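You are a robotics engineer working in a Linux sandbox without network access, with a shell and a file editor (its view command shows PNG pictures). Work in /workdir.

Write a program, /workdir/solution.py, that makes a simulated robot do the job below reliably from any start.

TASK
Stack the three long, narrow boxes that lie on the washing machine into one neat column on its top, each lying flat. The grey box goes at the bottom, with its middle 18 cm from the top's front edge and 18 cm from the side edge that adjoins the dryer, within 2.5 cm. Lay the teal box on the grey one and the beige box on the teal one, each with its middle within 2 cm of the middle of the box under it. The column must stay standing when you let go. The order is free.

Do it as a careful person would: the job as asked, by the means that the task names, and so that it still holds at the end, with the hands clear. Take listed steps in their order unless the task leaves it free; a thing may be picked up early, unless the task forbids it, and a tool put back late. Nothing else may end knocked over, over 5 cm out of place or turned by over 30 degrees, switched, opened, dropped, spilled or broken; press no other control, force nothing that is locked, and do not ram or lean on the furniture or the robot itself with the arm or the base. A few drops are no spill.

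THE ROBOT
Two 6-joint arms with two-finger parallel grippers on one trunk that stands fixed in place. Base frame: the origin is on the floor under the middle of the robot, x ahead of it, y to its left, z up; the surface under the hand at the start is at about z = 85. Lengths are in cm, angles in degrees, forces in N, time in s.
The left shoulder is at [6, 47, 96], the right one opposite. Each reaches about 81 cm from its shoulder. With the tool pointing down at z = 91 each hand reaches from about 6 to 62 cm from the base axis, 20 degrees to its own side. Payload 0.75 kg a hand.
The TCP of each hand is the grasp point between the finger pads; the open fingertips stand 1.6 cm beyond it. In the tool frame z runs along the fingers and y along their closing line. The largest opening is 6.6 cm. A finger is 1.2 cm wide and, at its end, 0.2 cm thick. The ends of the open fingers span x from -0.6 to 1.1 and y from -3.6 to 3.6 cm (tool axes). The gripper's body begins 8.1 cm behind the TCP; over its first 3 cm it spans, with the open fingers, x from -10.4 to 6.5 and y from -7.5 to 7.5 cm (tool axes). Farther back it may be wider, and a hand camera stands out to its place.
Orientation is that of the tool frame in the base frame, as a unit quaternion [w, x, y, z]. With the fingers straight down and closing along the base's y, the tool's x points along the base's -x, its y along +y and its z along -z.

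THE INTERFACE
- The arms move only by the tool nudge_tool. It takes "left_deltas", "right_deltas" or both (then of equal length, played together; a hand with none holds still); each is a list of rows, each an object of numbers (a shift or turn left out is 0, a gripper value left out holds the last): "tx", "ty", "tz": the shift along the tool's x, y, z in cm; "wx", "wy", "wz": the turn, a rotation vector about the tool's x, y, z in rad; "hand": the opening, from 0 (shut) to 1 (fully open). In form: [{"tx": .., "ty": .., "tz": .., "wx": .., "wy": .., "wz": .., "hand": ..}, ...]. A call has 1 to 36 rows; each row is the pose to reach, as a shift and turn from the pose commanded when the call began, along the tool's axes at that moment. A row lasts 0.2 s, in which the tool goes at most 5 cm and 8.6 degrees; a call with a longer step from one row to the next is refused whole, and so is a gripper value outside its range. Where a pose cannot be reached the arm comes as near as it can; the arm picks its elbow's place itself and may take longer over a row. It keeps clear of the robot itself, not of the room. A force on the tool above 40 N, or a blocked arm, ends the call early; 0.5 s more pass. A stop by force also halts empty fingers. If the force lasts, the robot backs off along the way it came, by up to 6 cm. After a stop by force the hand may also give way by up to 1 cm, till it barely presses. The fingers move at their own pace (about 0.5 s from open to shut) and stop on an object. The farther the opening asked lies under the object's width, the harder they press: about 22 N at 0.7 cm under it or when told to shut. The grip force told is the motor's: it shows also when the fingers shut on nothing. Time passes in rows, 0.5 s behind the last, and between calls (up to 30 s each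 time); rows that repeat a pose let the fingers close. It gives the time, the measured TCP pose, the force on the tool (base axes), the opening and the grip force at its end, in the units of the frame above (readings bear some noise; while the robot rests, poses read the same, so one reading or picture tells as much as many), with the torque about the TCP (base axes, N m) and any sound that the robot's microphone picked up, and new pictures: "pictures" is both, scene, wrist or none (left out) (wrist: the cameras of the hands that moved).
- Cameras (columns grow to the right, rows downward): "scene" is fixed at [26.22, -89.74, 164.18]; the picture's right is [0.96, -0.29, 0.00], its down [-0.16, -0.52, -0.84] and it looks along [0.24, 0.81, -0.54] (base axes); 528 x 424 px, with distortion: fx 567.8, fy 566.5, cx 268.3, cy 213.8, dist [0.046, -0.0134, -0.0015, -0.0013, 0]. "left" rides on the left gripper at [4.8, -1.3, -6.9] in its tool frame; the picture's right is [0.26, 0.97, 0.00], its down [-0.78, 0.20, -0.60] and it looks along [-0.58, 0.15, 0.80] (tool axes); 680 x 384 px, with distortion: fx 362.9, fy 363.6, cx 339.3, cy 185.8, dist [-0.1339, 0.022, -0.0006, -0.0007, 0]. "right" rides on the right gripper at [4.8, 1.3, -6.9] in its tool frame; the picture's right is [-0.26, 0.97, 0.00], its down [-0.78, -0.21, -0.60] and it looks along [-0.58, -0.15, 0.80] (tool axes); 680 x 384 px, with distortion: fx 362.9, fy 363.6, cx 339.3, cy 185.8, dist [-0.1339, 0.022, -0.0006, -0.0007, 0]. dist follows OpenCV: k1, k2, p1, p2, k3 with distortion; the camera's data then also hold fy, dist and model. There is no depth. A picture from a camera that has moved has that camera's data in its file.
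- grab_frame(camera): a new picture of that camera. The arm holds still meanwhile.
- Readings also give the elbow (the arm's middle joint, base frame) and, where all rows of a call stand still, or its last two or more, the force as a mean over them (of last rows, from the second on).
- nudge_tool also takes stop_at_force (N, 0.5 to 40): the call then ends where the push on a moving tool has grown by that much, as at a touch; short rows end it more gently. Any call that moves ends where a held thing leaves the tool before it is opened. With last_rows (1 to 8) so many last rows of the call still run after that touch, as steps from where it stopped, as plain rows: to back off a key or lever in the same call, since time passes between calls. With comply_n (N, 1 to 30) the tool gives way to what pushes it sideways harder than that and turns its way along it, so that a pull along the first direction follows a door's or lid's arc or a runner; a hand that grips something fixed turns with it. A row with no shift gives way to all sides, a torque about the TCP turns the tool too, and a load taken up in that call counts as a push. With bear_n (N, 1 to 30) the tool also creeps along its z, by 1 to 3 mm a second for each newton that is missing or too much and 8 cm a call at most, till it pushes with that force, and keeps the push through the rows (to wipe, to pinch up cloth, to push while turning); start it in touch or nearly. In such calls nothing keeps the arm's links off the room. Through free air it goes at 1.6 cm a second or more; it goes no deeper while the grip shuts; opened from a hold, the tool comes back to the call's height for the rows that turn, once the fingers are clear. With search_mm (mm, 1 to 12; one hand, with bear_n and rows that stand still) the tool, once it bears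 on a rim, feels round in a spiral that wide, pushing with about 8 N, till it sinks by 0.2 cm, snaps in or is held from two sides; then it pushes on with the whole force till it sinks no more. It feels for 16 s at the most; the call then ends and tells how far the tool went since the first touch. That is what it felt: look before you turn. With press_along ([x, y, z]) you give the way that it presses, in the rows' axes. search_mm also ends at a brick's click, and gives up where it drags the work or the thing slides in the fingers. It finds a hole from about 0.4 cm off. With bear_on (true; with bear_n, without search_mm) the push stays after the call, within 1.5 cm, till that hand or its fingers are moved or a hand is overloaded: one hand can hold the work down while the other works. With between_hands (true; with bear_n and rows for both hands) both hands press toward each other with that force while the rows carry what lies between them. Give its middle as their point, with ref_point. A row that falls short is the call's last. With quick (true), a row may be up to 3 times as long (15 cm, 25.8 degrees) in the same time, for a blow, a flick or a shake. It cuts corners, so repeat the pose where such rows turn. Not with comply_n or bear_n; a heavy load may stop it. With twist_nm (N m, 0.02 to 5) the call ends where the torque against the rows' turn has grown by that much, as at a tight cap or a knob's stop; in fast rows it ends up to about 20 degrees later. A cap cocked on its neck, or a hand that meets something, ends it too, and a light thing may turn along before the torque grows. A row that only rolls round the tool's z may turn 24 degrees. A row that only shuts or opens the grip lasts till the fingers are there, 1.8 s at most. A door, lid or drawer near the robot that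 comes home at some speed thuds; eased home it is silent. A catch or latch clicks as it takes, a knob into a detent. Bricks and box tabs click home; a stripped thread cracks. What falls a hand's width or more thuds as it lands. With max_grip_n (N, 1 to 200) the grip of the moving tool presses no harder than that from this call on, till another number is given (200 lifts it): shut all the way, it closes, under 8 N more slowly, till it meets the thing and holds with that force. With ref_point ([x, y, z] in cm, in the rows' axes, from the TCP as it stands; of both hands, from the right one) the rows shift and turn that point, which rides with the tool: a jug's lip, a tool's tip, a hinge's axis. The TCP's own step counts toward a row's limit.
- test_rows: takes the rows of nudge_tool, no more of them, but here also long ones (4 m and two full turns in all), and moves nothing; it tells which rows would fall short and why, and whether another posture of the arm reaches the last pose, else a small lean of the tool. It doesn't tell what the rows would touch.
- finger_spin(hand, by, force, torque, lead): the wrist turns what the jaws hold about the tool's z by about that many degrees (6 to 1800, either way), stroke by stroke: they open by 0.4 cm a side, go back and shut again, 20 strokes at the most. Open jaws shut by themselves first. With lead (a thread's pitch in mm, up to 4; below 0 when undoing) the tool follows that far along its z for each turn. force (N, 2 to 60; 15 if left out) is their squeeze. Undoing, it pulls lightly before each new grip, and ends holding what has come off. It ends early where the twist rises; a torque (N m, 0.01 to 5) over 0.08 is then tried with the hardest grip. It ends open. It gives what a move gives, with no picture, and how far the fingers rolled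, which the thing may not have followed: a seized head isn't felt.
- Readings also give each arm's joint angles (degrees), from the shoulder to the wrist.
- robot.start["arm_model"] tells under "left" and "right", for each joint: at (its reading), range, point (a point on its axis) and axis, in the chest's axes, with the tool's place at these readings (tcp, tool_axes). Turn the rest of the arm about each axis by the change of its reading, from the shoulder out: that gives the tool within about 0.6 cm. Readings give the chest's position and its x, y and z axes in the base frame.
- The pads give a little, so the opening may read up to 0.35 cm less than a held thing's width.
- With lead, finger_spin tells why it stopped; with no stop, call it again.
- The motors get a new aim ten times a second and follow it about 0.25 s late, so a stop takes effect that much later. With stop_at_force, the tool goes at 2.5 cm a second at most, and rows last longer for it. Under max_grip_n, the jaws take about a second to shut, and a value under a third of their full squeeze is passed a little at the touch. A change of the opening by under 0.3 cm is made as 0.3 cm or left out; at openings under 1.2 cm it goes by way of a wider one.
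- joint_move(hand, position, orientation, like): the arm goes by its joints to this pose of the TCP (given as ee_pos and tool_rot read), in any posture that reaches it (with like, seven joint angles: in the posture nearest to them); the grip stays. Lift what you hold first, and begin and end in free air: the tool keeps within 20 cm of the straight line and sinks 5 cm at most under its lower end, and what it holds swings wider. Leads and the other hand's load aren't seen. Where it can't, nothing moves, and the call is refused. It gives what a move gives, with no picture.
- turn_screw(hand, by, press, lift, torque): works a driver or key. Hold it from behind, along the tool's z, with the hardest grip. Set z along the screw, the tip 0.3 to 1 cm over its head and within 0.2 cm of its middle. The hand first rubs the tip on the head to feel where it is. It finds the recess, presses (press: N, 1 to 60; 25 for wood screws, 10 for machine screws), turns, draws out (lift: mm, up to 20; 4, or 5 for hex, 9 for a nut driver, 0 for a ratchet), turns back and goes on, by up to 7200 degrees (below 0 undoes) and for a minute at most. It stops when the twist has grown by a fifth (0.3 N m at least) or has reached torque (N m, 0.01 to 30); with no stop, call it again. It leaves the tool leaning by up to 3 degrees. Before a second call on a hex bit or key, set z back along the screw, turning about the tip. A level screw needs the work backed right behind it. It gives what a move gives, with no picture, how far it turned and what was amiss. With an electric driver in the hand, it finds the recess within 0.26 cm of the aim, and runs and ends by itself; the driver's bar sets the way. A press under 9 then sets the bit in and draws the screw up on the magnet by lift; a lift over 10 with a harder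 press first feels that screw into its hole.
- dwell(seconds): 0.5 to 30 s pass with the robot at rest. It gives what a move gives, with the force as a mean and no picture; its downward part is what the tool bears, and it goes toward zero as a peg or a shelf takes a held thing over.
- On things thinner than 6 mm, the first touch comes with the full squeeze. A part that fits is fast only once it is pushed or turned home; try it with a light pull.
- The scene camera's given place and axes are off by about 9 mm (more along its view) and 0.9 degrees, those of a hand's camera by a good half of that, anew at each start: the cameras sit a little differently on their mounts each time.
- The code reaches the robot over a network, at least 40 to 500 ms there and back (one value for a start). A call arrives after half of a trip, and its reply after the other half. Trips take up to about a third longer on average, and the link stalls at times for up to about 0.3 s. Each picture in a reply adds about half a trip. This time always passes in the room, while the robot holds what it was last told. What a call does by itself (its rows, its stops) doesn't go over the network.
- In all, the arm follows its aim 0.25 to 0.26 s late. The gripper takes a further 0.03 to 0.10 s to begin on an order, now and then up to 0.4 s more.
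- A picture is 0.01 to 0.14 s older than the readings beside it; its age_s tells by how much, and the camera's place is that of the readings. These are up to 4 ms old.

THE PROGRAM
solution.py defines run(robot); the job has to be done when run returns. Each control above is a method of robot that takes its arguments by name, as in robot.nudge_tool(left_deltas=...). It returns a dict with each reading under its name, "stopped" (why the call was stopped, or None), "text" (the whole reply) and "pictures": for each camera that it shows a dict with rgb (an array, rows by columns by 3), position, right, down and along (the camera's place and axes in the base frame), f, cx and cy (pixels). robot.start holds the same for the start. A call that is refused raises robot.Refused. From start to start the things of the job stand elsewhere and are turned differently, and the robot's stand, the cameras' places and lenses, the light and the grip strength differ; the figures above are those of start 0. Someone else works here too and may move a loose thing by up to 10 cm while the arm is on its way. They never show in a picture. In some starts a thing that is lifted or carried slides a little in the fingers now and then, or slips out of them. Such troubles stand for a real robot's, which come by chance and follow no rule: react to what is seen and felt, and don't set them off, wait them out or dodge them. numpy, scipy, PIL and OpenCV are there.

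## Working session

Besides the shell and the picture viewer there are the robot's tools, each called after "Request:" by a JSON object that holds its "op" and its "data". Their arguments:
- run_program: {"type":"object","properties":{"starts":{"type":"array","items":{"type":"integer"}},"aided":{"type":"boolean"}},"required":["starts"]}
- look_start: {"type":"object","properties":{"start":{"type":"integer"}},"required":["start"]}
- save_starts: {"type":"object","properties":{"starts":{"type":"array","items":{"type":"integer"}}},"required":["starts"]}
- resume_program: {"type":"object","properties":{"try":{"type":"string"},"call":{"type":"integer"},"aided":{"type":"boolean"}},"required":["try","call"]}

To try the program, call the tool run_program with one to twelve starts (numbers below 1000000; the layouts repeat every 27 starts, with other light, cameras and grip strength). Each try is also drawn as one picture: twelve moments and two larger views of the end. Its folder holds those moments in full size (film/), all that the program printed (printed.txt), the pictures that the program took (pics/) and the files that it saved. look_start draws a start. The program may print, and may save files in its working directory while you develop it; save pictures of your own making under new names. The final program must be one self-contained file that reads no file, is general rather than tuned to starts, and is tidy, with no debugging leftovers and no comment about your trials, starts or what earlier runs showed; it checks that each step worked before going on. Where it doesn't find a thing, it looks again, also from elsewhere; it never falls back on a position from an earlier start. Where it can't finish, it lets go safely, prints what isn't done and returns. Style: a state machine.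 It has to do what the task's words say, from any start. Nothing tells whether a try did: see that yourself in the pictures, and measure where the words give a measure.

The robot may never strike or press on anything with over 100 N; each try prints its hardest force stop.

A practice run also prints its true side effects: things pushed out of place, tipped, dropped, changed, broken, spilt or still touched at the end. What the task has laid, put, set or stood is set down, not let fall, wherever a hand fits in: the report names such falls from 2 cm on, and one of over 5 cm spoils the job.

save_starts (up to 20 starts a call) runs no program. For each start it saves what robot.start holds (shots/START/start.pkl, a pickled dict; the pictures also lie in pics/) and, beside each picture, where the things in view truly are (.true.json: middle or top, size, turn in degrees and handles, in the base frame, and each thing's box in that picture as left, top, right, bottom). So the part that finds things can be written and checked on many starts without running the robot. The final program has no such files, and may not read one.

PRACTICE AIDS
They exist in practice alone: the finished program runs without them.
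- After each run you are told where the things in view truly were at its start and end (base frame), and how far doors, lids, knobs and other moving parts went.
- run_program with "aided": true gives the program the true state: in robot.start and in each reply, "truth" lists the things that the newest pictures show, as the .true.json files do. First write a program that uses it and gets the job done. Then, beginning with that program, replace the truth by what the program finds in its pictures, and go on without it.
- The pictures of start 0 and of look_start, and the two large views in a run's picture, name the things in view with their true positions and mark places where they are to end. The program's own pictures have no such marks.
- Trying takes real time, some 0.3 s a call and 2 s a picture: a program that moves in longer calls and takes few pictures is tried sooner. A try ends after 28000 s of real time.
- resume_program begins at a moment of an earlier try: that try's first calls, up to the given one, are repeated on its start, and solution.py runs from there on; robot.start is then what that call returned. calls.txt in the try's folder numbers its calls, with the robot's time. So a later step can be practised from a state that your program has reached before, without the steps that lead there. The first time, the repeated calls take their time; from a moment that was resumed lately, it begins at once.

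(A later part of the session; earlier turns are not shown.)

View /workdir/z.png

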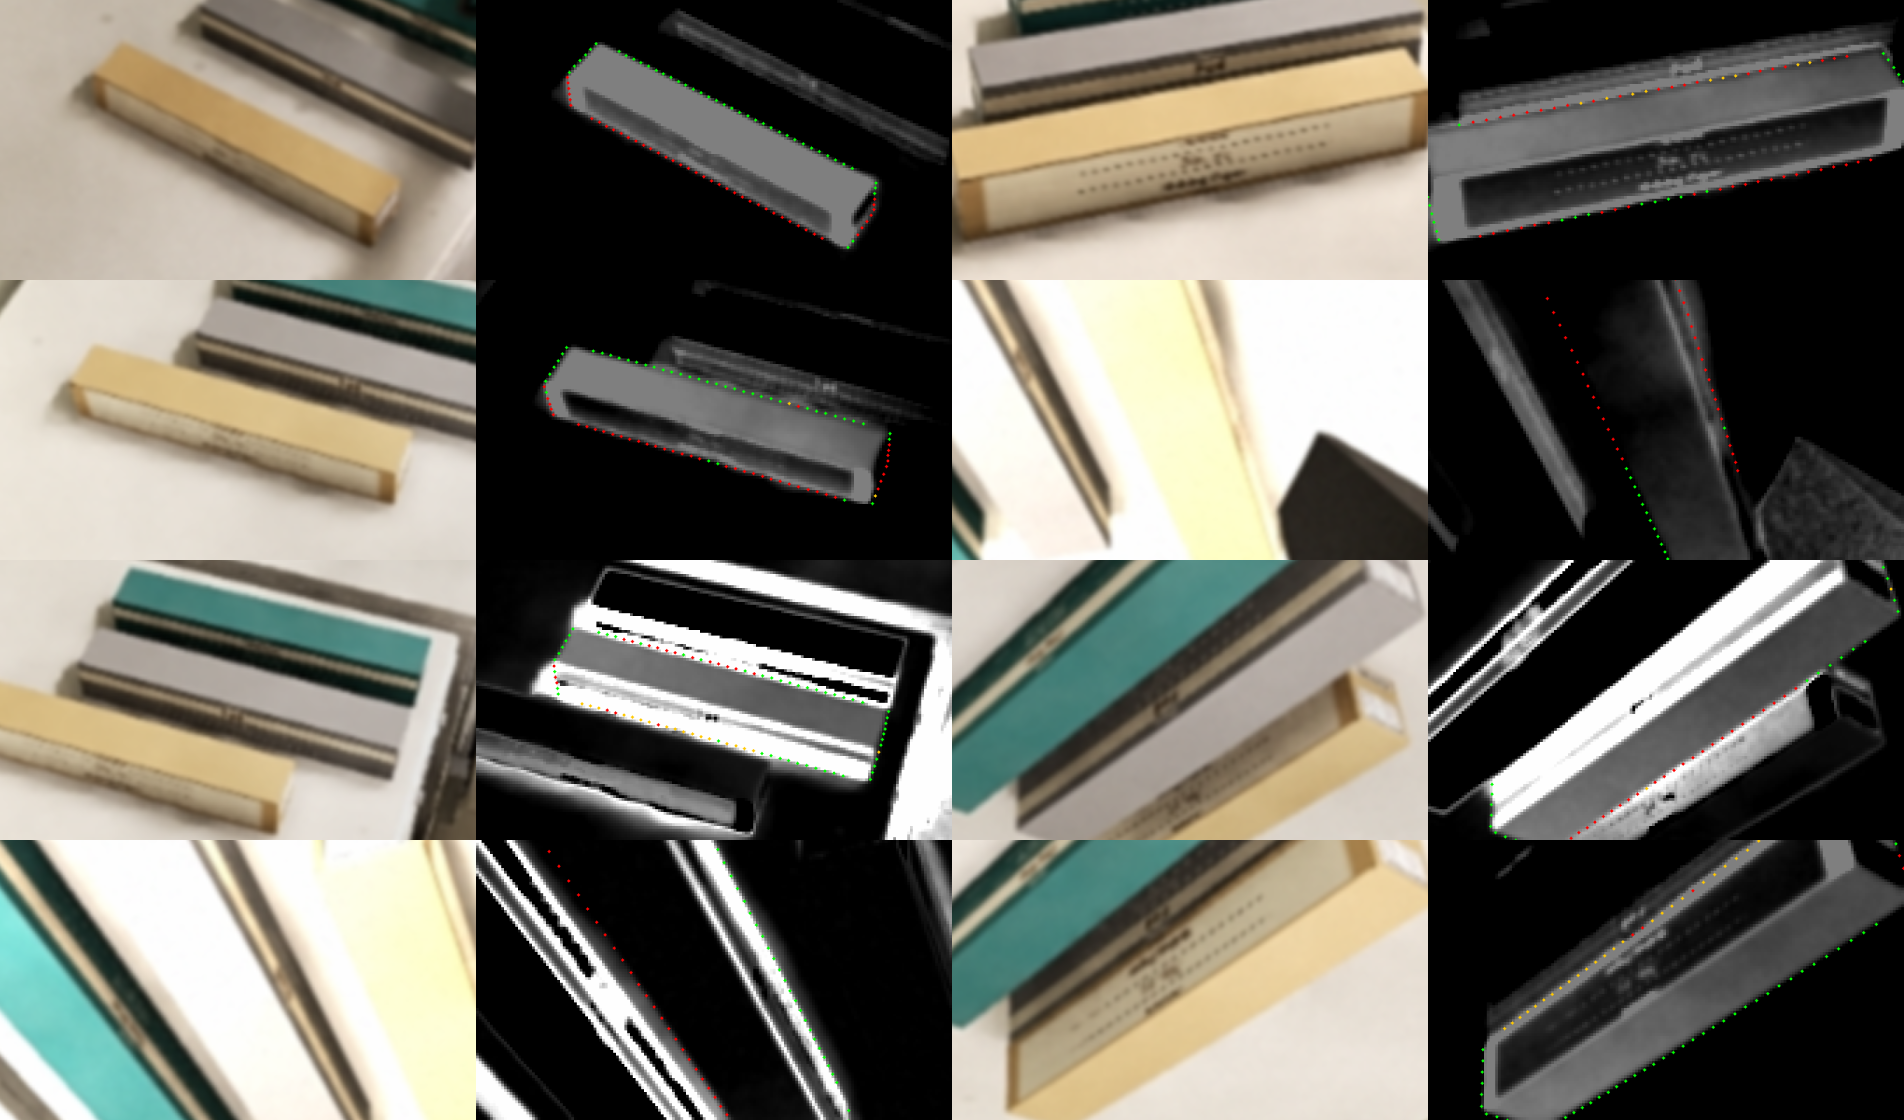

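```bash
cd /workdir && cat build.sh && wc -l src/*.py && cat src/p1_base.py src/p2_see.py
```

```text
#!/bin/bash
cd /workdir
{ cat src/p1_base.py; echo; cat src/p2_see.py; echo; cat src/p3_world.py src/p4_plan.py src/p5_act.py; } > dev/sol.py
if [ "$1" = final ]; then cp dev/sol.py solution.py; else cat dev/sol.py dev/tail.py > solution.py; fi
python3 -c "import solution"; rm -rf __pycache__; wc -l solution.py
  182 src/p1_base.py
  333 src/p2_see.py
  243 src/p3_world.py
  245 src/p4_plan.py
  364 src/p5_act.py
 1367 total
"""Stack three long boxes (grey, teal, beige) into a column on a washing machine.

Seeing:   the edges of the boxes, of the machine's top and of the fingers are
          fitted to the pictures.  This also corrects the poses of the cameras,
          and so of the hands.
Planning: the column stands near the end of the arms' reach, so each move picks
          an arm and a slant of the hand.  A box that no arm can bring in one go
          is first put down where one can.
Acting:   a state machine moves one box at a time, looks again after each move
          and goes on from what it sees.

Lengths are in cm and angles in rad.  Poses are 4 x 4 matrices in the base frame.
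"""
from collections import namedtuple
from enum import Enum, auto
from itertools import product

import cv2
import numpy as np
from scipy.spatial.transform import Rotation

DEG = np.pi / 180
UP = np.array([0.0, 0.0, 1.0])

# The job
ORDER = ("grey", "teal", "beige")
FROM_FRONT = FROM_SIDE = 18.0
TOLERANCE = (2.5, 2.0, 2.0)
BOX_HALF = np.array([15.5, 2.5, 2.5])
BOX_HEIGHT = 2 * BOX_HALF[2]
TOP_HALF = np.array([27.5, 30.0, 0.0])
TOP_Z = 85.0

# The robot
FINGERS_DOWN = np.diag([-1.0, 1.0, -1.0])
FULL_OPENING = 6.6
HAND_LENGTH = 20.0      # from the wrist's centre to the TCP
ARM_LENGTH = 60.6       # from the shoulder to the wrist's centre
REACH = 60.0            # the same with the elbow still a little bent
SAG = 4.0               # how far a loaded hand may trail its command on the way up
DRAG = 0.7              # how far it may trail on the way down
DRAG_LIFT = 3.0         # of the command while a box is drawn along the top
FINGERTIP = 1.6         # beyond the TCP
CLEARANCE = 2.5         # of a carried box over what it passes
GRIP_FORCE = 13.0       # holds a carton without denting it
FINGER_OUTLINE = np.array([[1.46, 4.55, -1.0], [0.98, 3.29, 1.6],
                           [-0.04, 3.27, 1.6], [-1.62, 3.69, -3.0]])


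# --------------------------------------------------------------------------- geometry

def frame(rotation=np.eye(3), origin=(0.0, 0.0, 0.0)):
    pose = np.eye(4)
    pose[:3, :3], pose[:3, 3] = rotation, origin
    return pose


def turn(vector):
    return Rotation.from_rotvec(vector).as_matrix()


def flat_pose(x, y, z, yaw):
    return frame(turn(yaw * UP), (x, y, z))


def yaw_of(pose):
    return np.arctan2(pose[1, 0], pose[0, 0])


def tilt_of(pose):
    return np.arccos(np.clip(pose[2, 2], -1.0, 1.0))


def skew_between(a, b):
    """The angle between the long axes of two boxes, seen from above."""
    return abs((yaw_of(a) - yaw_of(b) + np.pi / 2) % np.pi - np.pi / 2)


def offset_between(a, b):
    return np.linalg.norm(a[:2, 3] - b[:2, 3])


def level_z(level):
    """The height of the middle of a box that has so many boxes under it."""
    return TOP_Z + (level + 0.5) * BOX_HEIGHT


def level_of(pose):
    return int(round((pose[2, 3] - level_z(0)) / BOX_HEIGHT))


def is_flat(pose):
    return tilt_of(pose) < 5 * DEG


def laid_flat(pose, level):
    return flat_pose(*pose[:2, 3], level_z(max(level, 0)), yaw_of(pose))


def normalised(pose):
    """The same box with its x pointing away from the robot and its z up; levelled if it lies flat."""
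    twins = [pose @ frame(turn(half * np.pi * UP) @ turn([quarter * np.pi / 2, 0, 0]))
             for half, quarter in product(range(2), range(4))]
    pose = max(twins, key=lambda twin: twin[0, 0] + twin[2, 2])
    return laid_flat(pose, level_of(pose)) if is_flat(pose) else pose


def without(things, name):
    return [thing for other, thing in things.items() if other != name]


def transform(pose, points):
    return points @ pose[:3, :3].T + pose[:3, 3]


def to_local(pose, points):
    return (points - pose[:3, 3]) @ pose[:3, :3]


def displaced(pose, step):
    """The pose shifted by step[:3] and turned about its own origin by step[3:]."""
    return frame(turn(step[3:]) @ pose[:3, :3], pose[:3, 3] + step[:3])


def displacement(a, b):
    """The step that takes pose a to pose b."""
    return np.r_[b[:3, 3] - a[:3, 3], Rotation.from_matrix(b[:3, :3] @ a[:3, :3].T).as_rotvec()]


def is_near(a, b, distance, angle):
    step = displacement(a, b)
    return np.linalg.norm(step[:3]) < distance and np.linalg.norm(step[3:]) < angle


def shifted(pose, vector):
    return frame(pose[:3, :3], pose[:3, 3] + vector)


def between(a, b, share):
    return displaced(a, share * displacement(a, b))


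def unit(vectors):
    return vectors / (np.linalg.norm(vectors, axis=-1, keepdims=True) + 1e-12)


def ramp(values, low, high):
    return np.clip((values - low) / (high - low), 0.0, 1.0)


def spread(shift, angle):
    """Standard deviations of a pose that is free in all six ways."""
    return np.array([shift] * 3 + [angle] * 3)


def flat_spread(shift, angle):
    """Standard deviations of a pose that can only slide and turn on a level surface."""
    return np.array([shift, shift, 1e-4, 1e-6, 1e-6, angle])


FIXED = spread(1e-4, 1e-6)


def box_distance(pose, points, axes=3):
    """Signed distance of points from a box; with axes=2, from its footprint."""
    beyond = (np.abs(to_local(pose, points)) - BOX_HALF)[..., :axes]
    return np.linalg.norm(np.maximum(beyond, 0.0), axis=-1) + np.minimum(beyond.max(axis=-1), 0.0)


def rests_on(upper, lower):
    return level_of(upper) == level_of(lower) + 1 and box_distance(lower, upper[:3, 3], 2) < 0.5


BOX_RIM = np.array([[x, y, 0.0] for x in np.linspace(-1, 1, 21) for y in (-1, 0, 1)]) * BOX_HALF


def gap_between(a, b):
    """The gap between the footprints of two boxes, below zero where they overlap."""
    return min(box_distance(a, transform(b, BOX_RIM), 2).min(),
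               box_distance(b, transform(a, BOX_RIM), 2).min())


# --------------------------------------------------------------------------- edge models

def edge_samples(start, end, face, outward, count):
    """Rows of (point, direction, normal of the face, way out of the face) along an edge."""
    points = start + np.outer(np.linspace(0.08, 0.92, count), end - start)
    return np.stack(np.broadcast_arrays(points, unit(end - start), face, outward), axis=1)


def cuboid_samples(half, faces, spacing):
    rows = []
    for face in faces:
        for outward in (*np.eye(3), *-np.eye(3)):
            if face @ outward == 0:
                along = np.cross(face, outward) * half
                middle = (face + outward) * half
                count = max(6, int(2 * np.linalg.norm(along) / spacing))
                rows.append(edge_samples(middle - along, middle + along, face, outward, count))
    return np.concatenate(rows)


def finger_corners(opening):
    """The outline of each finger as the hand's camera sees it, in the tool frame."""
    one = FINGER_OUTLINE + [0.0, (opening - FULL_OPENING) / 2, 0.0]
    return one, one * [1, -1, 1]


def finger_samples(opening):
    rows = []
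    for corners in finger_corners(opening):
        for start, end in zip(corners, corners[1:]):
            outward = unit((start + end) / 2 - corners.mean(axis=0))
            rows.append(edge_samples(start, end, UP, outward, 14))
    return np.concatenate(rows)


BOX_SAMPLES = cuboid_samples(BOX_HALF, (*np.eye(3), *-np.eye(3)), 1.0)
TOP_SAMPLES = cuboid_samples(TOP_HALF, (UP,), 1.5)


class Placed:
    """Something whose pose is estimated: `prior` and `sigma` tell what is expected of it."""

    def __init__(self, pose, sigma):
        self.expect(pose, sigma)

    def expect(self, pose, sigma):
        self.pose = self.prior = pose
        self.sigma = sigma


class Body(Placed):
    """A thing with straight edges; its name is that of the colour map in which it stands out."""

    def __init__(self, name, samples, pose, sigma):
        super().__init__(pose, sigma)
        self.name, self.samples = name, samples
        self.is_box = name in ORDER

    def hides(self, eye, points):
        """Which of the points lie behind this box, seen from the eye."""
        half = BOX_HALF + [0.3, 0.3, -0.15]
        start = to_local(self.pose, eye)
        ray = to_local(self.pose, points) - start + 1e-9
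        a, b = (-half - start) / ray, (half - start) / ray
        enter, leave = np.minimum(a, b).max(axis=1), np.maximum(a, b).min(axis=1)
        return (enter < leave) & (enter < 1.0) & (leave > 0.0)


# --------------------------------------------------------------------------- pictures

Outline = namedtuple("Outline", "index points pixels normals")
Edges = namedtuple("Edges", "index points slopes offsets found")


def camera_pose(picture):
    axes = np.array([picture["right"], picture["down"], picture["along"]]).T
    return frame(Rotation.from_matrix(axes).as_matrix(), picture["position"])


class View(Placed):
    """A picture with its camera, its colour maps and the pixels that the robot blocks."""

    def __init__(self, name, picture):
        super().__init__(camera_pose(picture), spread(1.2, 0.55 * DEG))
        self.name = name
        self.focal = np.array([picture["f"], picture.get("fy", picture["f"])])
        self.centre = np.array([picture["cx"], picture["cy"]])
        self.distortion = picture.get("dist", np.zeros(5))
        self.rgb = cv2.GaussianBlur(np.asarray(picture["rgb"], np.float32), (0, 0), 0.8)
        self.blocked = np.zeros(self.rgb.shape[:2], np.uint8)
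        self.maps, self.likeness = {}, {}

    def project(self, points):
        """Pixels of the points; those behind the camera land far outside the picture."""
        local = to_local(self.pose, points)
        depth = np.maximum(local[..., 2], 1e-3)
        x, y = np.clip(local[..., 0] / depth, -4, 4), np.clip(local[..., 1] / depth, -4, 4)
        k1, k2, p1, p2, k3 = self.distortion
        r2 = np.minimum(x * x + y * y, 2.0)
        radial = 1 + r2 * (k1 + r2 * (k2 + r2 * k3))
        bent = (x * radial + 2 * p1 * x * y + p2 * (r2 + 2 * x * x),
                y * radial + 2 * p2 * x * y + p1 * (r2 + 2 * y * y))
        return np.stack(bent, axis=-1) * self.focal + self.centre

    @staticmethod
    def read(image, pixels, outside=0):
        """The image's values at a two-dimensional array of pixels."""
        return cv2.remap(image, pixels.astype(np.float32), None, cv2.INTER_LINEAR,
                         borderMode=cv2.BORDER_CONSTANT, borderValue=outside)

    def is_free(self, pixels):
        return self.read(self.blocked, pixels, outside=255) == 0

    def block_spheres(self, spheres):
        depths = to_local(self.pose, spheres[:, :3])[:, 2]
        for pixel, depth, radius in zip(self.project(spheres[:, :3]), depths, spheres[:, 3]):
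            if depth > 2 * radius:
                size = int(self.focal[0] * radius / depth)
                cv2.circle(self.blocked, tuple(map(int, pixel)), size, 255, -1)

    def block_fingers(self, tool, opening):
        for corners in finger_corners(opening):
            upper, tip_a, tip_b, lower = self.project(transform(tool, corners))
            wedge = np.array([tip_a + 900 * unit(upper - tip_a), tip_a,
                              tip_b, tip_b + 900 * unit(lower - tip_b)]).astype(np.int32)
            cv2.fillPoly(self.blocked, [wedge], 255)
            cv2.polylines(self.blocked, [wedge], True, 255, 11)

    def white(self, points):
        """The colour of the machine's top: that of the brighter ones among the points."""
        pixels = self.project(points)
        colours = self.read(self.rgb, pixels)[self.is_free(pixels)]
        if len(colours) < 100:
            colours = self.rgb[::4, ::4].reshape(-1, 3)
        brightness = colours.sum(axis=1)
        low, high = np.percentile(brightness, [70, 92])
        return np.median(colours[(brightness >= low) & (brightness <= high)], axis=0)

    def make_maps(self, white):
        """For each kind of thing, a map that drops by one or more across its outline."""
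        red, green, blue = np.log((self.rgb + 10) / (white + 10)).astype(np.float32).transpose(2, 0, 1)
        teal = ramp(green - red, 0.1, 0.4)
        beige = ramp(red - blue, 0.15, 0.38)
        neutral = (1 - teal) * (1 - ramp(red - blue, 0.22, 0.38))
        self.maps = {"teal": teal, "beige": beige, "grey": neutral * np.clip(-green, 0, 2) / 0.3,
                     "top": blue / 0.12, "fingers": np.clip(-green, 0.5, 1.6) / 0.4}
        self.likeness = {"teal": teal, "beige": beige, "top": ramp(blue, -0.25, -0.1),
                         "grey": neutral * ramp(-green, 0.12, 0.3) * (1 - ramp(-green, 1.3, 1.7))}

    def outline(self, body, bodies):
        """The samples on a body's silhouette that no other box hides."""
        rows = body.samples @ body.pose[:3, :3].T
        points, eye = rows[:, 0] + body.pose[:3, 3], self.pose[:3, 3]
        keep = to_local(self.pose, points)[:, 2] > 1.0
        if body.is_box:
            facing = np.einsum("nk,njk->nj", eye - points, rows[:, 2:])
            keep &= (facing[:, 0] > 0) & (facing[:, 1] <= 0)
        for other in bodies:
            if other.is_box and other.name != body.name:
                keep &= ~other.hides(eye, points)
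        index = np.flatnonzero(keep)
        rows, points = rows[index], points[index]
        pixels = self.project(points)
        normals = unit(self.project(points + 0.05 * rows[:, 1]) - pixels)[:, ::-1] * [1, -1]
        outward = self.project(points + 0.05 * rows[:, 3]) - pixels
        return Outline(index, points, pixels, normals * np.sign((normals * outward).sum(axis=1))[:, None])

    def contrast(self, name, pixels, normals, width):
        """How well the samples of each trial outline part the thing from its surroundings."""
        inner, outer = pixels - width * normals, pixels + width * normals
        drop = self.read(self.maps[name], inner) - self.read(self.maps[name], outer)
        return np.where(self.is_free(inner) & self.is_free(outer), np.clip(drop, -0.3, 1.0), 0.4)

    def is_sharp(self, pixels, normals):
        """Which of the edges are those of things; a shadow's edge is soft."""
        steps = np.array([-3.5, -2.5, -0.5, 0.5, 2.5, 3.5])
        colours = self.read(self.rgb, pixels[:, None] + steps[:, None] * normals[:, None])
        inner, middle, outer = np.linalg.norm(colours[:, ::2] - colours[:, 1::2], axis=2).T
        return np.minimum(inner, outer) < 0.4 * middle

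    def edges(self, body, bodies, radius):
        """The body's edges in the picture, within the radius (pixels) of where they are expected."""
        index, points, pixels, normals = self.outline(body, bodies)
        if not len(index):
            return Edges(index, points, points, np.zeros(0), np.zeros(0, bool))
        steps = np.arange(-radius - 2.0, radius + 2.01, 0.5)
        lines = pixels[:, None] + steps[:, None] * normals[:, None]
        colours, feature = self.read(self.rgb, lines), self.read(self.maps[body.name], lines)
        gate = np.clip(feature[:, :-6] - feature[:, 6:], 0.0, 0.4) / 0.4
        response = gate * np.linalg.norm(colours[:, 4:-2] - colours[:, 2:-4], axis=2)
        peak = response[:, 1:-1].argmax(axis=1) + 1
        before, best, after = (response[np.arange(len(peak)), peak + k] for k in (-1, 0, 1))
        found = (best >= before) & (best >= after) & (best > 2.5)
        fraction = 0.25 * (before - after) / np.minimum(before - 2 * best + after, -1e-6)
        offsets = np.where(found, steps[peak + 3] + fraction, 0.0)
        found &= self.is_sharp(pixels + offsets[:, None] * normals, normals)
        slopes = np.stack([((self.project(points + 0.01 * axis) - pixels) * normals).sum(axis=1) / 0.01
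                           for axis in np.eye(3)], axis=1)
        free = self.is_free(lines).all(axis=1)
        return Edges(index[free], points[free], slopes[free], offsets[free], found[free])


# --------------------------------------------------------------------------- fitting

class Support(namedtuple("Support", "found visible")):
    """How many samples of an outline lie on an edge, and how many could."""

    @property
    def merit(self):
        return self.found - 0.7 * (self.visible - self.found)


def align(mover, views, bodies, others, widths, trials, slack=1.0):
    """Search the pose of one view or body around its prior, from coarse to fine."""
    random = np.random.default_rng(0)
    sigma = slack * mover.sigma
    mean, covariance = np.zeros(6), np.diag(sigma ** 2)
    for width in widths:
        mover.pose = displaced(mover.prior, mean)
        steps = random.multivariate_normal(mean, covariance, trials)
        turns = turn(steps[:, 3:]) @ turn(mean[3:]).T
        origin, origins = mover.pose[:3, 3], mover.prior[:3, 3] + steps[:, None, :3]
        scores = -((steps / sigma) ** 2).sum(axis=1)
        for view in views:
            for body in bodies:
                _, points, _, normals = view.outline(body, others)
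                if not len(points):
                    continue
                if mover is view:
                    points = (points - origins) @ turns + origin
                else:
                    points = (points - origin) @ turns.transpose(0, 2, 1) + origins
                scores += view.contrast(body.name, view.project(points), normals, width).sum(axis=1)
        best = steps[np.argsort(-scores)[:trials // 14]]
        mean = best.mean(axis=0)
        covariance = 1.6 * np.cov(best.T) + np.diag((0.02 * sigma) ** 2)
    mover.pose = displaced(mover.prior, mean)


def refine(movers, views, bodies, others, radii=(3, 2, 2)):
    """Adjust the movers' poses together till the bodies' outlines lie on the pictures' edges."""
    weights = np.concatenate([mover.sigma ** -2.0 for mover in movers])
    for radius in radii:
        blocks, offsets = [np.zeros((0, len(weights)))], [np.zeros(0)]
        for view in views:
            for body in bodies:
                edges = view.edges(body, others, radius)
                points, slopes = edges.points[edges.found], edges.slopes[edges.found]
                block = np.zeros((len(points), len(movers), 6))
                for k, mover in enumerate(movers):
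                    if mover is view or mover is body:
                        rows = np.c_[slopes, np.cross(points - mover.pose[:3, 3], slopes)]
                        block[:, k] = rows if mover is body else -rows
                blocks.append(block.reshape(len(points), len(weights)))
                offsets.append(edges.offsets[edges.found])
        slopes, offsets = np.concatenate(blocks), np.concatenate(offsets)
        strayed = np.concatenate([displacement(mover.prior, mover.pose) for mover in movers])
        step = np.zeros(len(weights))
        for _ in range(4):
            weighted = slopes.T * (0.4 / (1 + (offsets - slopes @ step) ** 2))
            information = weighted @ slopes + np.diag(weights)
            step = np.linalg.solve(information, weighted @ offsets - weights * strayed)
        for mover, part in zip(movers, step.reshape(-1, 6)):
            mover.pose = displaced(mover.pose, part)


def support(body, views, others, chosen=None):
    """How many of the body's visible samples (of the chosen ones, if given) lie on an edge."""
    found = visible = 0
    for view in views:
        edges = view.edges(body, others, 2)
        counted = np.ones(len(edges.index), bool) if chosen is None else chosen[edges.index]
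        found += int((edges.found & (np.abs(edges.offsets) < 1.5) & counted).sum())
        visible += int(counted.sum())
    return Support(found, visible)


def confirms(seen, share, count):
    return seen.found >= max(count, share * seen.visible)


def evidence(body, views, others):
    return support(body, views, others).merit


CELL = 0.5
GRID = np.stack(np.meshgrid(np.arange(10, 100, CELL), np.arange(-60, 70, CELL), [0.0], indexing="ij"),
                axis=-1)[:, :, 0]


def likeness_at(name, views, points):
    """How much the points look like the named thing, averaged over the views that show them."""
    total, count = 0.003, 0.01
    for view in views:
        pixels = view.project(points)
        free = view.is_free(pixels)
        total, count = total + free * view.read(view.likeness[name], pixels), count + free
    return (total / count).astype(np.float32)


def box_kernel(yaw):
    """A filter that answers to a box's upper face with something else around it."""
    axis = np.arange(-20, 20.1, CELL)
    cells = np.stack(np.meshgrid(axis, axis, [0.0], indexing="ij"), axis=-1)[:, :, 0]
    along, across, _ = np.abs(cells @ turn(yaw * UP)).transpose(2, 0, 1)
    inside = (along < BOX_HALF[0]) & (across < BOX_HALF[1] - 0.3)
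    sides = (along < BOX_HALF[0]) & (np.abs(across - BOX_HALF[1] - 1.8) < 1.3)
    ends = (np.abs(along - BOX_HALF[0] - 1.8) < 1.3) & (across < BOX_HALF[1])
    return (inside / inside.sum() - 0.6 * sides / sides.sum() - 0.3 * ends / ends.sum()).astype(np.float32)


YAWS = np.arange(-88, 90, 4) * DEG
KERNELS = [box_kernel(yaw) for yaw in YAWS]


def ground_for_boxes(views, top):
    """Where a box's middle may lie: on the top or, as long as that isn't known, amid white."""
    if top is not None:
        return (np.abs(to_local(top, GRID)[..., :2]) < TOP_HALF[:2] + 1.0).all(axis=-1)
    white = likeness_at("top", views, GRID + TOP_Z * UP)
    return cv2.blur(white, (int(36 / CELL), int(44 / CELL)), borderType=cv2.BORDER_CONSTANT) > 0.28


def search_box(name, views, level, ground, count):
    """The likeliest places of a box that lies flat at this level."""
    likeness = likeness_at(name, views, GRID + (level_z(level) + BOX_HALF[2]) * UP)
    answers = np.array([cv2.filter2D(likeness, -1, kernel) * ground for kernel in KERNELS])
    poses = []
    while len(poses) < count and answers.max() > 0.2:
        k, i, j = np.unravel_index(answers.argmax(), answers.shape)
        poses.append(flat_pose(*GRID[i, j, :2], level_z(level), YAWS[k]))
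        answers[:, box_distance(poses[-1], GRID, 2) < 0.0] = 0.0
    return poses
```

```bash
cd /workdir && cat src/p3_world.py src/p4_plan.py
```

```text
# --------------------------------------------------------------------------- keeping track

AHEAD = GRID[40:130:3, 80:200:3] + TOP_Z * UP
BOX_ENDS = np.abs(BOX_SAMPLES[:, 1, 0]) < 0.5
TOP_EDGES = [TOP_SAMPLES[:, 3] @ outward > 0.5 for outward in (*np.eye(3)[:2], *-np.eye(3)[:2])]
IN_HAND = np.array([1.5, 0.7, 0.7, 2 * DEG, 5 * DEG, 2.5 * DEG])
LEANING = np.array([1.5, 1.2, 1.0, 8 * DEG, 4 * DEG, 3 * DEG])
TILTS = np.array([[0, 12, 0], [0, -12, 0], [30, 0, 0], [-30, 0, 0]]) * DEG
# Searches for a box's outline: a step aside, since shadows mislead, and the widths in pixels.
BOX_SEARCHES = ((0.0, ()), (0.0, (9, 7, 5, 4, 3, 2)), *((aside, (3, 2, 2, 2)) for aside in (0.0, -1.6, 1.6)))


def is_seen(body, views, others):
    return (confirms(support(body, views, others), 0.5, 25)
            and confirms(support(body, views, others, BOX_ENDS), 0.25, 4))


def is_gone(body, views, others):
    found, visible = support(body, views, others)
    return visible >= 40 and found < 0.4 * visible


def best_of(bodies, views, others):
    return max(filter(None, bodies), key=lambda body: evidence(body, views, others), default=None)


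def better_of(usual, rival, margin, views, others):
    """The usual body, unless there is none or the views speak for its rival by this margin."""
    if usual and rival and evidence(rival, views, others) < evidence(usual, views, others) + margin:
        return usual
    return rival or usual


def fit_box(name, guesses, sigma, views, others):
    """The box near one of the guessed poses that the views show best; None if they show none."""
    bodies = []
    for pose, (aside, widths) in product(guesses, BOX_SEARCHES):
        body = Body(name, BOX_SAMPLES, shifted(pose, aside * pose[:3, 1]), sigma)
        align(body, views, [body], others, widths, 200)
        refine([body], views, [body], others)
        if is_seen(body, views, others):
            bodies.append(body)
    return best_of(bodies, views, others)


def search_leaning(name, views, others, ground):
    """The box where it lies tilted against another one; None if the views show no such thing."""
    places = search_box(name, views, 0.4, ground, 2) + search_box(name, views, 1.0, ground, 1)
    guesses = [place @ frame(turn(tilt)) for place in places for tilt in TILTS
               if any(gap_between(place, other.pose) < 2.5 for other in others)]
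    body = fit_box(name, guesses, LEANING, views, others)
    if (body and not is_flat(normalised(body.pose)) and confirms(support(body, views, others), 0.65, 0)
            and any(gap_between(body.pose, other.pose) < 1.0 for other in others)):
        return body
    return None


def view_support(view, bodies):
    return Support(*np.sum([support(body, [view], bodies) for body in bodies], axis=0))


def fit_view(view, bodies):
    """Search the pose of a hand's camera, ever more widely, till the bodies fit its picture well."""
    boxes = [body for body in bodies if body.is_box]
    best, best_seen = view.pose, view_support(view, bodies)
    for slack, guides in product((1.0, 1.5, 2.2, 3.0), (bodies, boxes)):
        if confirms(best_seen, 0.85, 30):
            break
        align(view, [view], guides, boxes, (16, 14, 12, 10, 8, 6, 5, 4, 3, 2), 500, slack)
        refine([view], [view], bodies, boxes, (4, 3, 2))
        seen = view_support(view, bodies)
        if seen.merit > best_seen.merit:
            best, best_seen = view.pose, seen
    view.pose = best


def fit_top(views, boxes):
    """The machine's top: the large white rectangle on which the boxes lie."""
    middles = np.array([box.pose[:2, 3] for box in boxes])
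    low, high = middles.max(axis=0) - TOP_HALF[:2], middles.min(axis=0) + TOP_HALF[:2]
    sigma = flat_spread(4.0, 2 * DEG)
    sigma[1] = 1.5
    tops = []
    for x, y in product(np.linspace(low[0] + 14, high[0] - 14, 4), np.arange(low[1] + 2, high[1], 3.0)):
        top = Body("top", TOP_SAMPLES, flat_pose(x, y, TOP_Z, 0.0), sigma)
        align(top, views, [top], boxes, (12, 9, 6, 4, 3), 150)
        refine([top], views, [top], boxes, (5, 3))
        tops.append(top)
    top = best_of(tops, views, boxes)
    top.expect(top.pose, flat_spread(3.0, 3 * DEG))
    return top


def grey_place(top, views):
    """The first box's place, by the side beyond which another white top lies; None if that is unclear."""
    strip = np.array([[[x, TOP_HALF[1] + y, 0.0] for x in range(-22, 23, 2)] for y in range(5, 12)])
    left, right = (likeness_at("top", views, transform(top, strip * [1, side, 1])).mean() for side in (1, -1))
    if abs(left - right) < 0.15:
        return None
    side = np.sign(left - right)
    return top @ frame(origin=(FROM_FRONT - TOP_HALF[0], side * (TOP_HALF[1] - FROM_SIDE), BOX_HALF[2]))


class Sight:
    """Keeps track of the machine's top and the boxes with the three cameras."""

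    def __init__(self, robot, arms):
        self.robot, self.arms = robot, arms
        self.whites = {}
        self.scene_camera = self.top = self.goal = None
        self.boxes = {}

    def take(self, camera):
        picture = self.robot.grab_frame(camera=camera)["pictures"][camera]
        view = View(camera, picture)
        view.make_maps(self.whites.setdefault(camera, view.white(AHEAD)))
        if camera in self.arms:
            self.arms[camera].place_view(view)
        elif self.scene_camera is not None:
            view.expect(self.scene_camera, FIXED)
        for hand, arm in self.arms.items():
            if hand != camera:
                view.block_spheres(arm.spheres())
        return view

    def is_covered(self, name):
        return any(rests_on(other, self.boxes[name]) for other in without(self.boxes, name))

    def search(self, name, views, others):
        """Look for a box wherever it could lie: on the top, on or under another box, or against one."""
        ground = ground_for_boxes(views, self.top)
        places, sigma = search_box(name, views, 0, ground, 5), flat_spread(1.2, 3 * DEG)
        if self.top is None:
            sigma[2] = 1.0      # the scene camera's distance is not known yet
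            return fit_box(name, places, sigma, views, others)
        for other in others:
            level = level_of(other.pose)
            places += search_box(name, views, level + 1, box_distance(other.pose, GRID, 2) < 0.5, 1)
            if level > 0:
                places.append(laid_flat(other.pose, level - 1))
        flat = fit_box(name, places, sigma, views, others)
        if flat and confirms(support(flat, views, others), 0.75, 0):
            return flat
        return better_of(flat, search_leaning(name, views, others, ground), 25, views, others)

    def believed(self):
        return [Body(name, BOX_SAMPLES, pose, FIXED) for name, pose in self.boxes.items()]

    def locate_boxes(self, views, believed):
        """The boxes that the views show, and those that are hidden from them and taken to be unmoved."""
        bodies, seen, hidden = {body.name: body for body in believed}, [], []
        levels = {name: level_of(body.pose) for name, body in bodies.items()}
        for name in sorted(reversed(ORDER), key=lambda name: -levels.get(name, 0)):
            old, others = bodies.pop(name, None), list(bodies.values())
            covered = old and any(rests_on(other.pose, old.pose) for other in others)
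            body = old and fit_box(name, [old.pose], flat_spread(0.8, 2 * DEG), views, others)
            if covered:
                body = better_of(old, body, 10, views, others)
            elif not (body and confirms(support(body, views, others), 0.65, 0)):
                body = better_of(body, self.search(name, views, others), 10, views, others)
            if body and body is not old:
                seen.append(body)
                bodies[name] = body
            elif old and (covered or not is_gone(old, views, others)):
                hidden.append(old)
                bodies[name] = old
        return seen, hidden

    def discover(self, views):
        """Find the boxes, the top and the scene camera's true pose; tells whether that worked."""
        scene, *hands = views
        boxes = []
        for shown in ([scene], views):
            boxes, _ = self.locate_boxes(shown, boxes)
            if not boxes:
                return False
            for box in boxes:
                box.prior, box.sigma = laid_flat(box.pose, 0), flat_spread(3.0, 5 * DEG)
            refine(shown + boxes, shown, boxes, boxes, (6, 4, 3))
            for view in hands:
                fit_view(view, boxes)
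            refine(views + boxes, views, boxes, boxes, (4, 3, 2))
        if len(boxes) < len(ORDER):
            return False
        top = fit_top(views, boxes)
        self.settle(views, boxes + [top], [])
        goal = grey_place(top.pose, views)
        if goal is None or not all(confirms(support(top, views, boxes, edge), 0.4, 12) for edge in TOP_EDGES):
            return False
        self.scene_camera, self.top, self.goal = scene.pose, top.pose, goal
        self.accept(hands, boxes, [top])
        return True

    def track(self, views, needed):
        """Find the boxes again; tells whether the needed ones were seen and no other one is lost."""
        hands, top = views[1:], Body("top", TOP_SAMPLES, self.top, FIXED)
        for view in hands:
            fit_view(view, self.believed() + [top])
        seen, hidden = self.locate_boxes(views, self.believed())
        for box in seen:
            pose = normalised(box.pose)
            box.expect(pose, flat_spread(3.0, 5 * DEG) if is_flat(pose) else LEANING)
        self.settle(views, seen, hidden + [top])
        self.accept(hands, seen, hidden + [top])
        return (len(seen + hidden) == len(ORDER)
                and all(box.name not in needed or self.is_covered(box.name) for box in hidden))

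    @staticmethod
    def settle(views, loose, fixed):
        """Fit the cameras and the loose bodies to one another."""
        bodies = loose + fixed
        for view in views[1:]:
            fit_view(view, bodies)
        refine(views + loose, views, bodies, bodies, (5, 4, 3, 2, 2))

    def accept(self, hands, boxes, others):
        """Keep the poses of these boxes, and of the hands whose pictures fit."""
        self.boxes.update({box.name: normalised(box.pose) for box in boxes})
        for view in hands:
            if confirms(view_support(view, boxes + others), 0.45, 30):
                self.arms[view.name].learn(view.pose)

    def observe(self, needed=ORDER):
        """Look with all cameras; tells whether the needed boxes are found."""
        views = [self.take(camera) for camera in ("scene", *self.arms)]
        return self.discover(views) if self.top is None else self.track(views, needed)

    def watch_held(self, name, expected, hand):
        """The pose of a held box as the other two cameras show it, and whether another box has moved."""
        views = [self.take(camera) for camera in ("scene", *self.arms) if camera != hand]
        lying = [body for body in self.believed() if body.name != name]
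        held = fit_box(name, [expected], IN_HAND, views, lying) or Body(name, BOX_SAMPLES, expected, FIXED)
        moved = False
        for old in lying:
            others = [held] + [body for body in lying if body is not old]
            if self.is_covered(old.name) or fit_box(old.name, [old.pose], flat_spread(0.4, DEG), views, others):
                continue
            new = better_of(old, self.search(old.name, views, others), 30, views, others)
            if confirms(support(new, views, others), 0.6, 45) and offset_between(new.pose, old.pose) > 2.0:
                self.boxes[old.name], moved = normalised(new.pose), True
        return held.pose, moved


# --------------------------------------------------------------------------- planning

Move = namedtuple("Move", "hand name source target grasp lifted ease final", defaults=[False])


def grasp_pose(offset, pitch):
    """The tool's pose in the frame of a box that it grips so far before its middle."""
    headroom = 6.4 * np.cos(pitch) - 5.4 * np.sin(pitch)    # of the hand's camera over the TCP
    camera_over_box = offset < 10
    depth = np.clip(headroom - 1.2, 1.2, 2.2) if camera_over_box else 2.0
    return frame(turn([0.0, -pitch, 0.0]) @ FINGERS_DOWN, (-offset, 0.0, BOX_HALF[2] - depth))


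def touch_pose(offset, pitch):
    """The same for fingertips that are about to press on its upper face."""
    return frame(turn([0.0, -pitch, 0.0]) @ FINGERS_DOWN, (-offset, 0.0, BOX_HALF[2] + FINGERTIP + 0.5))


# Grasps in order of preference.  A box hangs level only when it is held at its middle.
LIFTING = np.array([grasp_pose(offset, pitch * DEG)
                    for offset, pitch in ((0, 25), (0, 29), (0, 33), (0, 15), (0.8, 33), (0, 0))])
PINCHES = ((7, 25), (10.5, 25), (10.5, 35), (13, 35), (13, 45), (13, 52), (4, 25), (-8, 15), (13, 10))
DRAGGING = np.array([grasp_pose(offset, pitch * DEG) for offset, pitch in PINCHES]
                    + [touch_pose(offset, pitch * DEG) for offset, pitch in ((6, 20), (11, 25), (13, 35))])
HAND_POINTS = np.array([[x, side * y, z] for side in (-1, 1) for x, y, z in (
    (0.3, 3.6, 1.6), (1.4, 4.7, -1.0), (-1.0, 4.7, -1.0), (1.5, 6.0, -4.0), (-1.5, 6.0, -4.0),
    (2.0, 7.4, -7.0), (-2.0, 7.4, -7.0), (3.0, 7.5, -8.1), (3.0, 4.5, -8.1), (3.0, 7.5, -11.0),
    (5.4, 1.3, -6.4), (6.5, 2.0, -8.1), (-10.4, 2.0, -8.1), (4.0, 3.0, -15.0), (5.0, 3.0, -20.0))])
AMPLE = 3.0             # ease beyond this counts for nothing


def finger_depth(grasp):
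    """How far the fingertips reach down beside the box."""
    return BOX_HALF[2] - grasp[2, 3] + FINGERTIP


def wrist_of(tools):
    return tools[..., :3, 3] - HAND_LENGTH * tools[..., :3, 2]


def spare_reach(shoulder, tools, lift=0.0):
    return REACH - np.linalg.norm(wrist_of(tools) + lift * UP - shoulder, axis=-1)


def within_reach(shoulder, tool):
    return shifted(tool, min(spare_reach(shoulder, tool), 0.0) * unit(wrist_of(tool) - shoulder))


def lean_of(shoulder, tool):
    """How far the upper arm leans forward to hold the tool at this pose."""
    way = wrist_of(tool) - shoulder
    return np.arccos(unit(way)[2]) - np.arccos(min(np.linalg.norm(way) / ARM_LENGTH, 1.0))


def raised(shoulder, tool, height, most=0.7):
    """The pose so much higher, and drawn back along the box till the shoulder joint does the lifting.

    That joint sticks when it turns round, so it must come from above all the way down.
    """
    back = unit(np.cross(UP, tool[:3, 1]))
    span = max(height, 3.0)
    for slant in np.linspace(0.0, most, 15):
        way = UP + slant * back
        if lean_of(shoulder, tool) - lean_of(shoulder, shifted(tool, span * way)) > 0.8 * DEG * span:
            break
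    return shifted(tool, height * way)


def through(corners, stride):
    """Poses that lead from the first corner through the others, none over a stride from the last."""
    poses = []
    for start, end in zip(corners, corners[1:]):
        step = displacement(start, end)
        count = int(np.ceil(max(np.linalg.norm(step[:3]), np.linalg.norm(step[3:]) / (2 * DEG), 0.1) / stride))
        poses += [displaced(start, step * k / count) for k in range(1, count + 1)]
    return poses


def route(shoulder, start, end, height):
    """Poses that go up to the height, across and down."""
    corners = [start, raised(shoulder, start, max(height - start[2, 3], 0.0), 0.35),
               raised(shoulder, end, max(height - end[2, 3], 0.0)), end]
    poses = [start] + [within_reach(shoulder, pose) for pose in through(corners, 2.5)]
    return through(poses, 3.5)


def carry_route(shoulder, start, end, hold, others):
    """The lowest route on which the held box (at `hold` in the tool frame) clears the others."""
    lowest = max(level_of(start @ hold), level_of(end @ hold))
    for level in range(lowest, len(ORDER)):
        height = level_z(level) + (end - end @ hold)[2, 3] + SAG + CLEARANCE
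        path = route(shoulder, start, end, height)
        if all(gap_between(tool @ hold, other) > (1.5 if level_of(other) == level else 6.5)
               for other in others if level_of(other) >= level for tool in path):
            break
    return path


class Planner:
    """Chooses the next move.  The `ease` of a move is its least margin of reach or room."""

    def __init__(self, shoulders, top, goal, boxes, built):
        self.shoulders, self.top, self.goal, self.boxes, self.built = shoulders, top, goal, boxes, built
        self.waiting = ORDER[built:]
        self.column = [boxes[name] for name in ORDER[:built]] or [self.foot_of_column(goal)]
        while len(self.column) < len(ORDER):
            self.column.append(shifted(self.column[-1], BOX_HEIGHT * UP))

    def foot_of_column(self, goal):
        """The first box's place, turned just enough for the arm near the last box to reach the top."""
        last = self.boxes[ORDER[-1]][:3, 3]
        shoulder = min(self.shoulders.values(), key=lambda point: np.linalg.norm(point - last))

        def merit(place):
            lift = (len(ORDER) - 1) * BOX_HEIGHT + CLEARANCE
            return min(spare_reach(shoulder, place @ LIFTING, lift).max(), 2.0) - 3.0 * skew_between(place, goal)

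        return max((goal @ flat_pose(0, 0, 0, yaw * DEG) for yaw in range(-16, 17, 4)), key=merit)

    def eases(self, pose, grasps, others, lift):
        """The ease of each hand with each grasp on a box at this pose."""
        tools = pose @ grasps
        points = HAND_POINTS @ tools[:, :3, :3].transpose(0, 2, 1) + tools[:, None, :3, 3]
        room = np.min([box_distance(other, points).min(axis=1) for other in others], axis=0) - 0.2
        reach = np.array([spare_reach(shoulder, tools, lift) for shoulder in self.shoulders.values()])
        return np.minimum(np.minimum(reach, 2 * room), AMPLE)

    def move(self, name, source, target, others, lifted=True):
        """The easiest way to take a box from the source to the target among the other boxes."""
        grasps = LIFTING if lifted else DRAGGING
        taking = self.eases(source, grasps, others, CLEARANCE + 1.0)
        leaving = self.eases(target, grasps, others, CLEARANCE)
        eases = np.minimum(taking, leaving)
        for other in others:
            if other[2, 3] > source[2, 3] + 1.0:
                eases = np.minimum(eases, 2 * gap_between(source, other))
            if level_of(other) >= level_of(target):
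                eases = np.minimum(eases, 2 * gap_between(target, other) - 1.5)
        merits = eases + 0.01 * (taking + leaving) - 0.1 * np.arange(len(grasps)) * (eases > 0.8)
        hand, grasp = np.unravel_index(merits.argmax(), merits.shape)
        return Move(list(self.shoulders)[hand], name, source, target, grasps[grasp], lifted, eases[hand, grasp])

    def final_move(self, name, boxes):
        """The move that would put a box on the column when its turn has come."""
        level = ORDER.index(name)
        others = self.column[:level] + [boxes[later] for later in ORDER[level + 1:]]
        return self.move(name, boxes[name], self.column[level], others)._replace(final=True)

    def prospect(self, boxes):
        """How well the waiting boxes lie: best if each can go on the column, next best if it can be lifted."""
        total = 0.0
        for name in self.waiting:
            ease = self.final_move(name, boxes).ease
            if ease >= 0:
                total += 3 * AMPLE + ease
            else:
                total += self.eases(boxes[name], LIFTING, without(boxes, name), CLEARANCE).max() + 0.3 * ease
        return total

    def spare_places(self):
        """Places on the top, beside the column, to put a box down."""
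        across = np.arange(5.0 - TOP_HALF[1], TOP_HALF[1] - 4.9, 2.0)
        for x, y, yaw in product(np.array([10.0, 14.0, 18.0]) - TOP_HALF[0], across, (0, -12, 12, -24, 24)):
            place = self.top @ flat_pose(x, y, BOX_HALF[2], yaw * DEG)
            if gap_between(place, self.column[0]) > 2.5:
                yield place

    def drag_places(self, source, others):
        """Places to which a box can be drawn along the top: straight, or at a slant away from a neighbour."""
        if level_of(source) > 0 or not is_flat(source):
            return
        gap = min(2.0, *(gap_between(source, other) for other in others))
        for distance, aside in product(np.arange(4.0, 30.0, 2.0), (0.0, -4.0, 4.0)):
            place = source @ frame(origin=(-distance, aside, 0.0))
            on_top = (np.abs(to_local(self.top, place[:3, 3])[:2]) < TOP_HALF[:2] - [10.0, 2.0]).all()
            if on_top and all(gap_between(between(source, place, 0.4), other) > gap - 0.8 for other in others):
                yield place

    def side_move(self, names):
        """The move of one of these boxes to another place that betters the prospect most, if any does."""
        least = self.prospect(self.boxes) + 1.2
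        best, best_merit = None, -np.inf
        for name in names:
            source, others = self.boxes[name], without(self.boxes, name)
            moves = [self.move(name, source, place, others) for place in self.spare_places()]
            moves += [self.move(name, source, place, others, False) for place in self.drag_places(source, others)]
            for move in moves:
                if move.ease < 0:
                    continue
                place = move.target
                prospect = self.prospect({**self.boxes, name: place})
                room = min(7.0, *(gap_between(place, other) for other in others + self.column[:1]))
                trouble = 0.0 if move.lifted else 0.5 + 0.5 * abs(to_local(source, place[:3, 3])[1])
                merit = (prospect + 3.0 * np.sqrt(min(move.ease, 2.0)) + 0.2 * room - trouble
                         - 0.02 * offset_between(source, place) - skew_between(place, self.column[0]))
                if prospect >= least and merit > best_merit:
                    best, best_merit = move, merit
        return best

    def cut_short(self, move):
        """The move changed so that it ends at the nearest free place on the top."""
        hand, others = list(self.shoulders).index(move.hand), without(self.boxes, move.name)

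        def merit(place):
            ease = self.eases(place, move.grasp[None], others, CLEARANCE)[hand, 0]
            room = min(gap_between(place, other) for other in others) - 2.0
            return min(ease, room, 1.5) - 0.01 * offset_between(place, move.target)

        return move._replace(target=max((laid_flat(move.source, 0), *self.spare_places()), key=merit), final=False)

    def obvious_move(self):
        """The next box's move onto the column, unless it or the one after it should be shifted first."""
        final, *later = (self.final_move(name, self.boxes) for name in self.waiting)
        if final.ease < 0.3:
            return self.side_move(self.waiting) or (final if final.ease > -1.5 else None)
        if later and later[0].ease < 1.8:
            return self.side_move([later[0].name]) or final
        return final

    def ease_of_rest(self, move):
        """The least ease on the way to the whole column, if obvious moves follow this one."""
        planner, ease = self, AMPLE
        for _ in range(12):
            if move is None:
                break
            ease, built = min(ease, move.ease), planner.built + move.final
            if built == len(ORDER):
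                return ease
            planner = Planner(self.shoulders, self.top, self.goal, {**planner.boxes, move.name: move.target}, built)
            move = planner.obvious_move()
        return -np.inf

    def next_move(self):
        """The obvious move, unless that leads to a dead end and another does not; None if there is none."""
        best = self.obvious_move()
        best_ease = self.ease_of_rest(best)
        for name in reversed(self.waiting):
            if best_ease < 1.0:
                move = self.side_move([name])
                ease = self.ease_of_rest(move)
                if ease > best_ease + 0.5:
                    best, best_ease = move, ease
        return best
```

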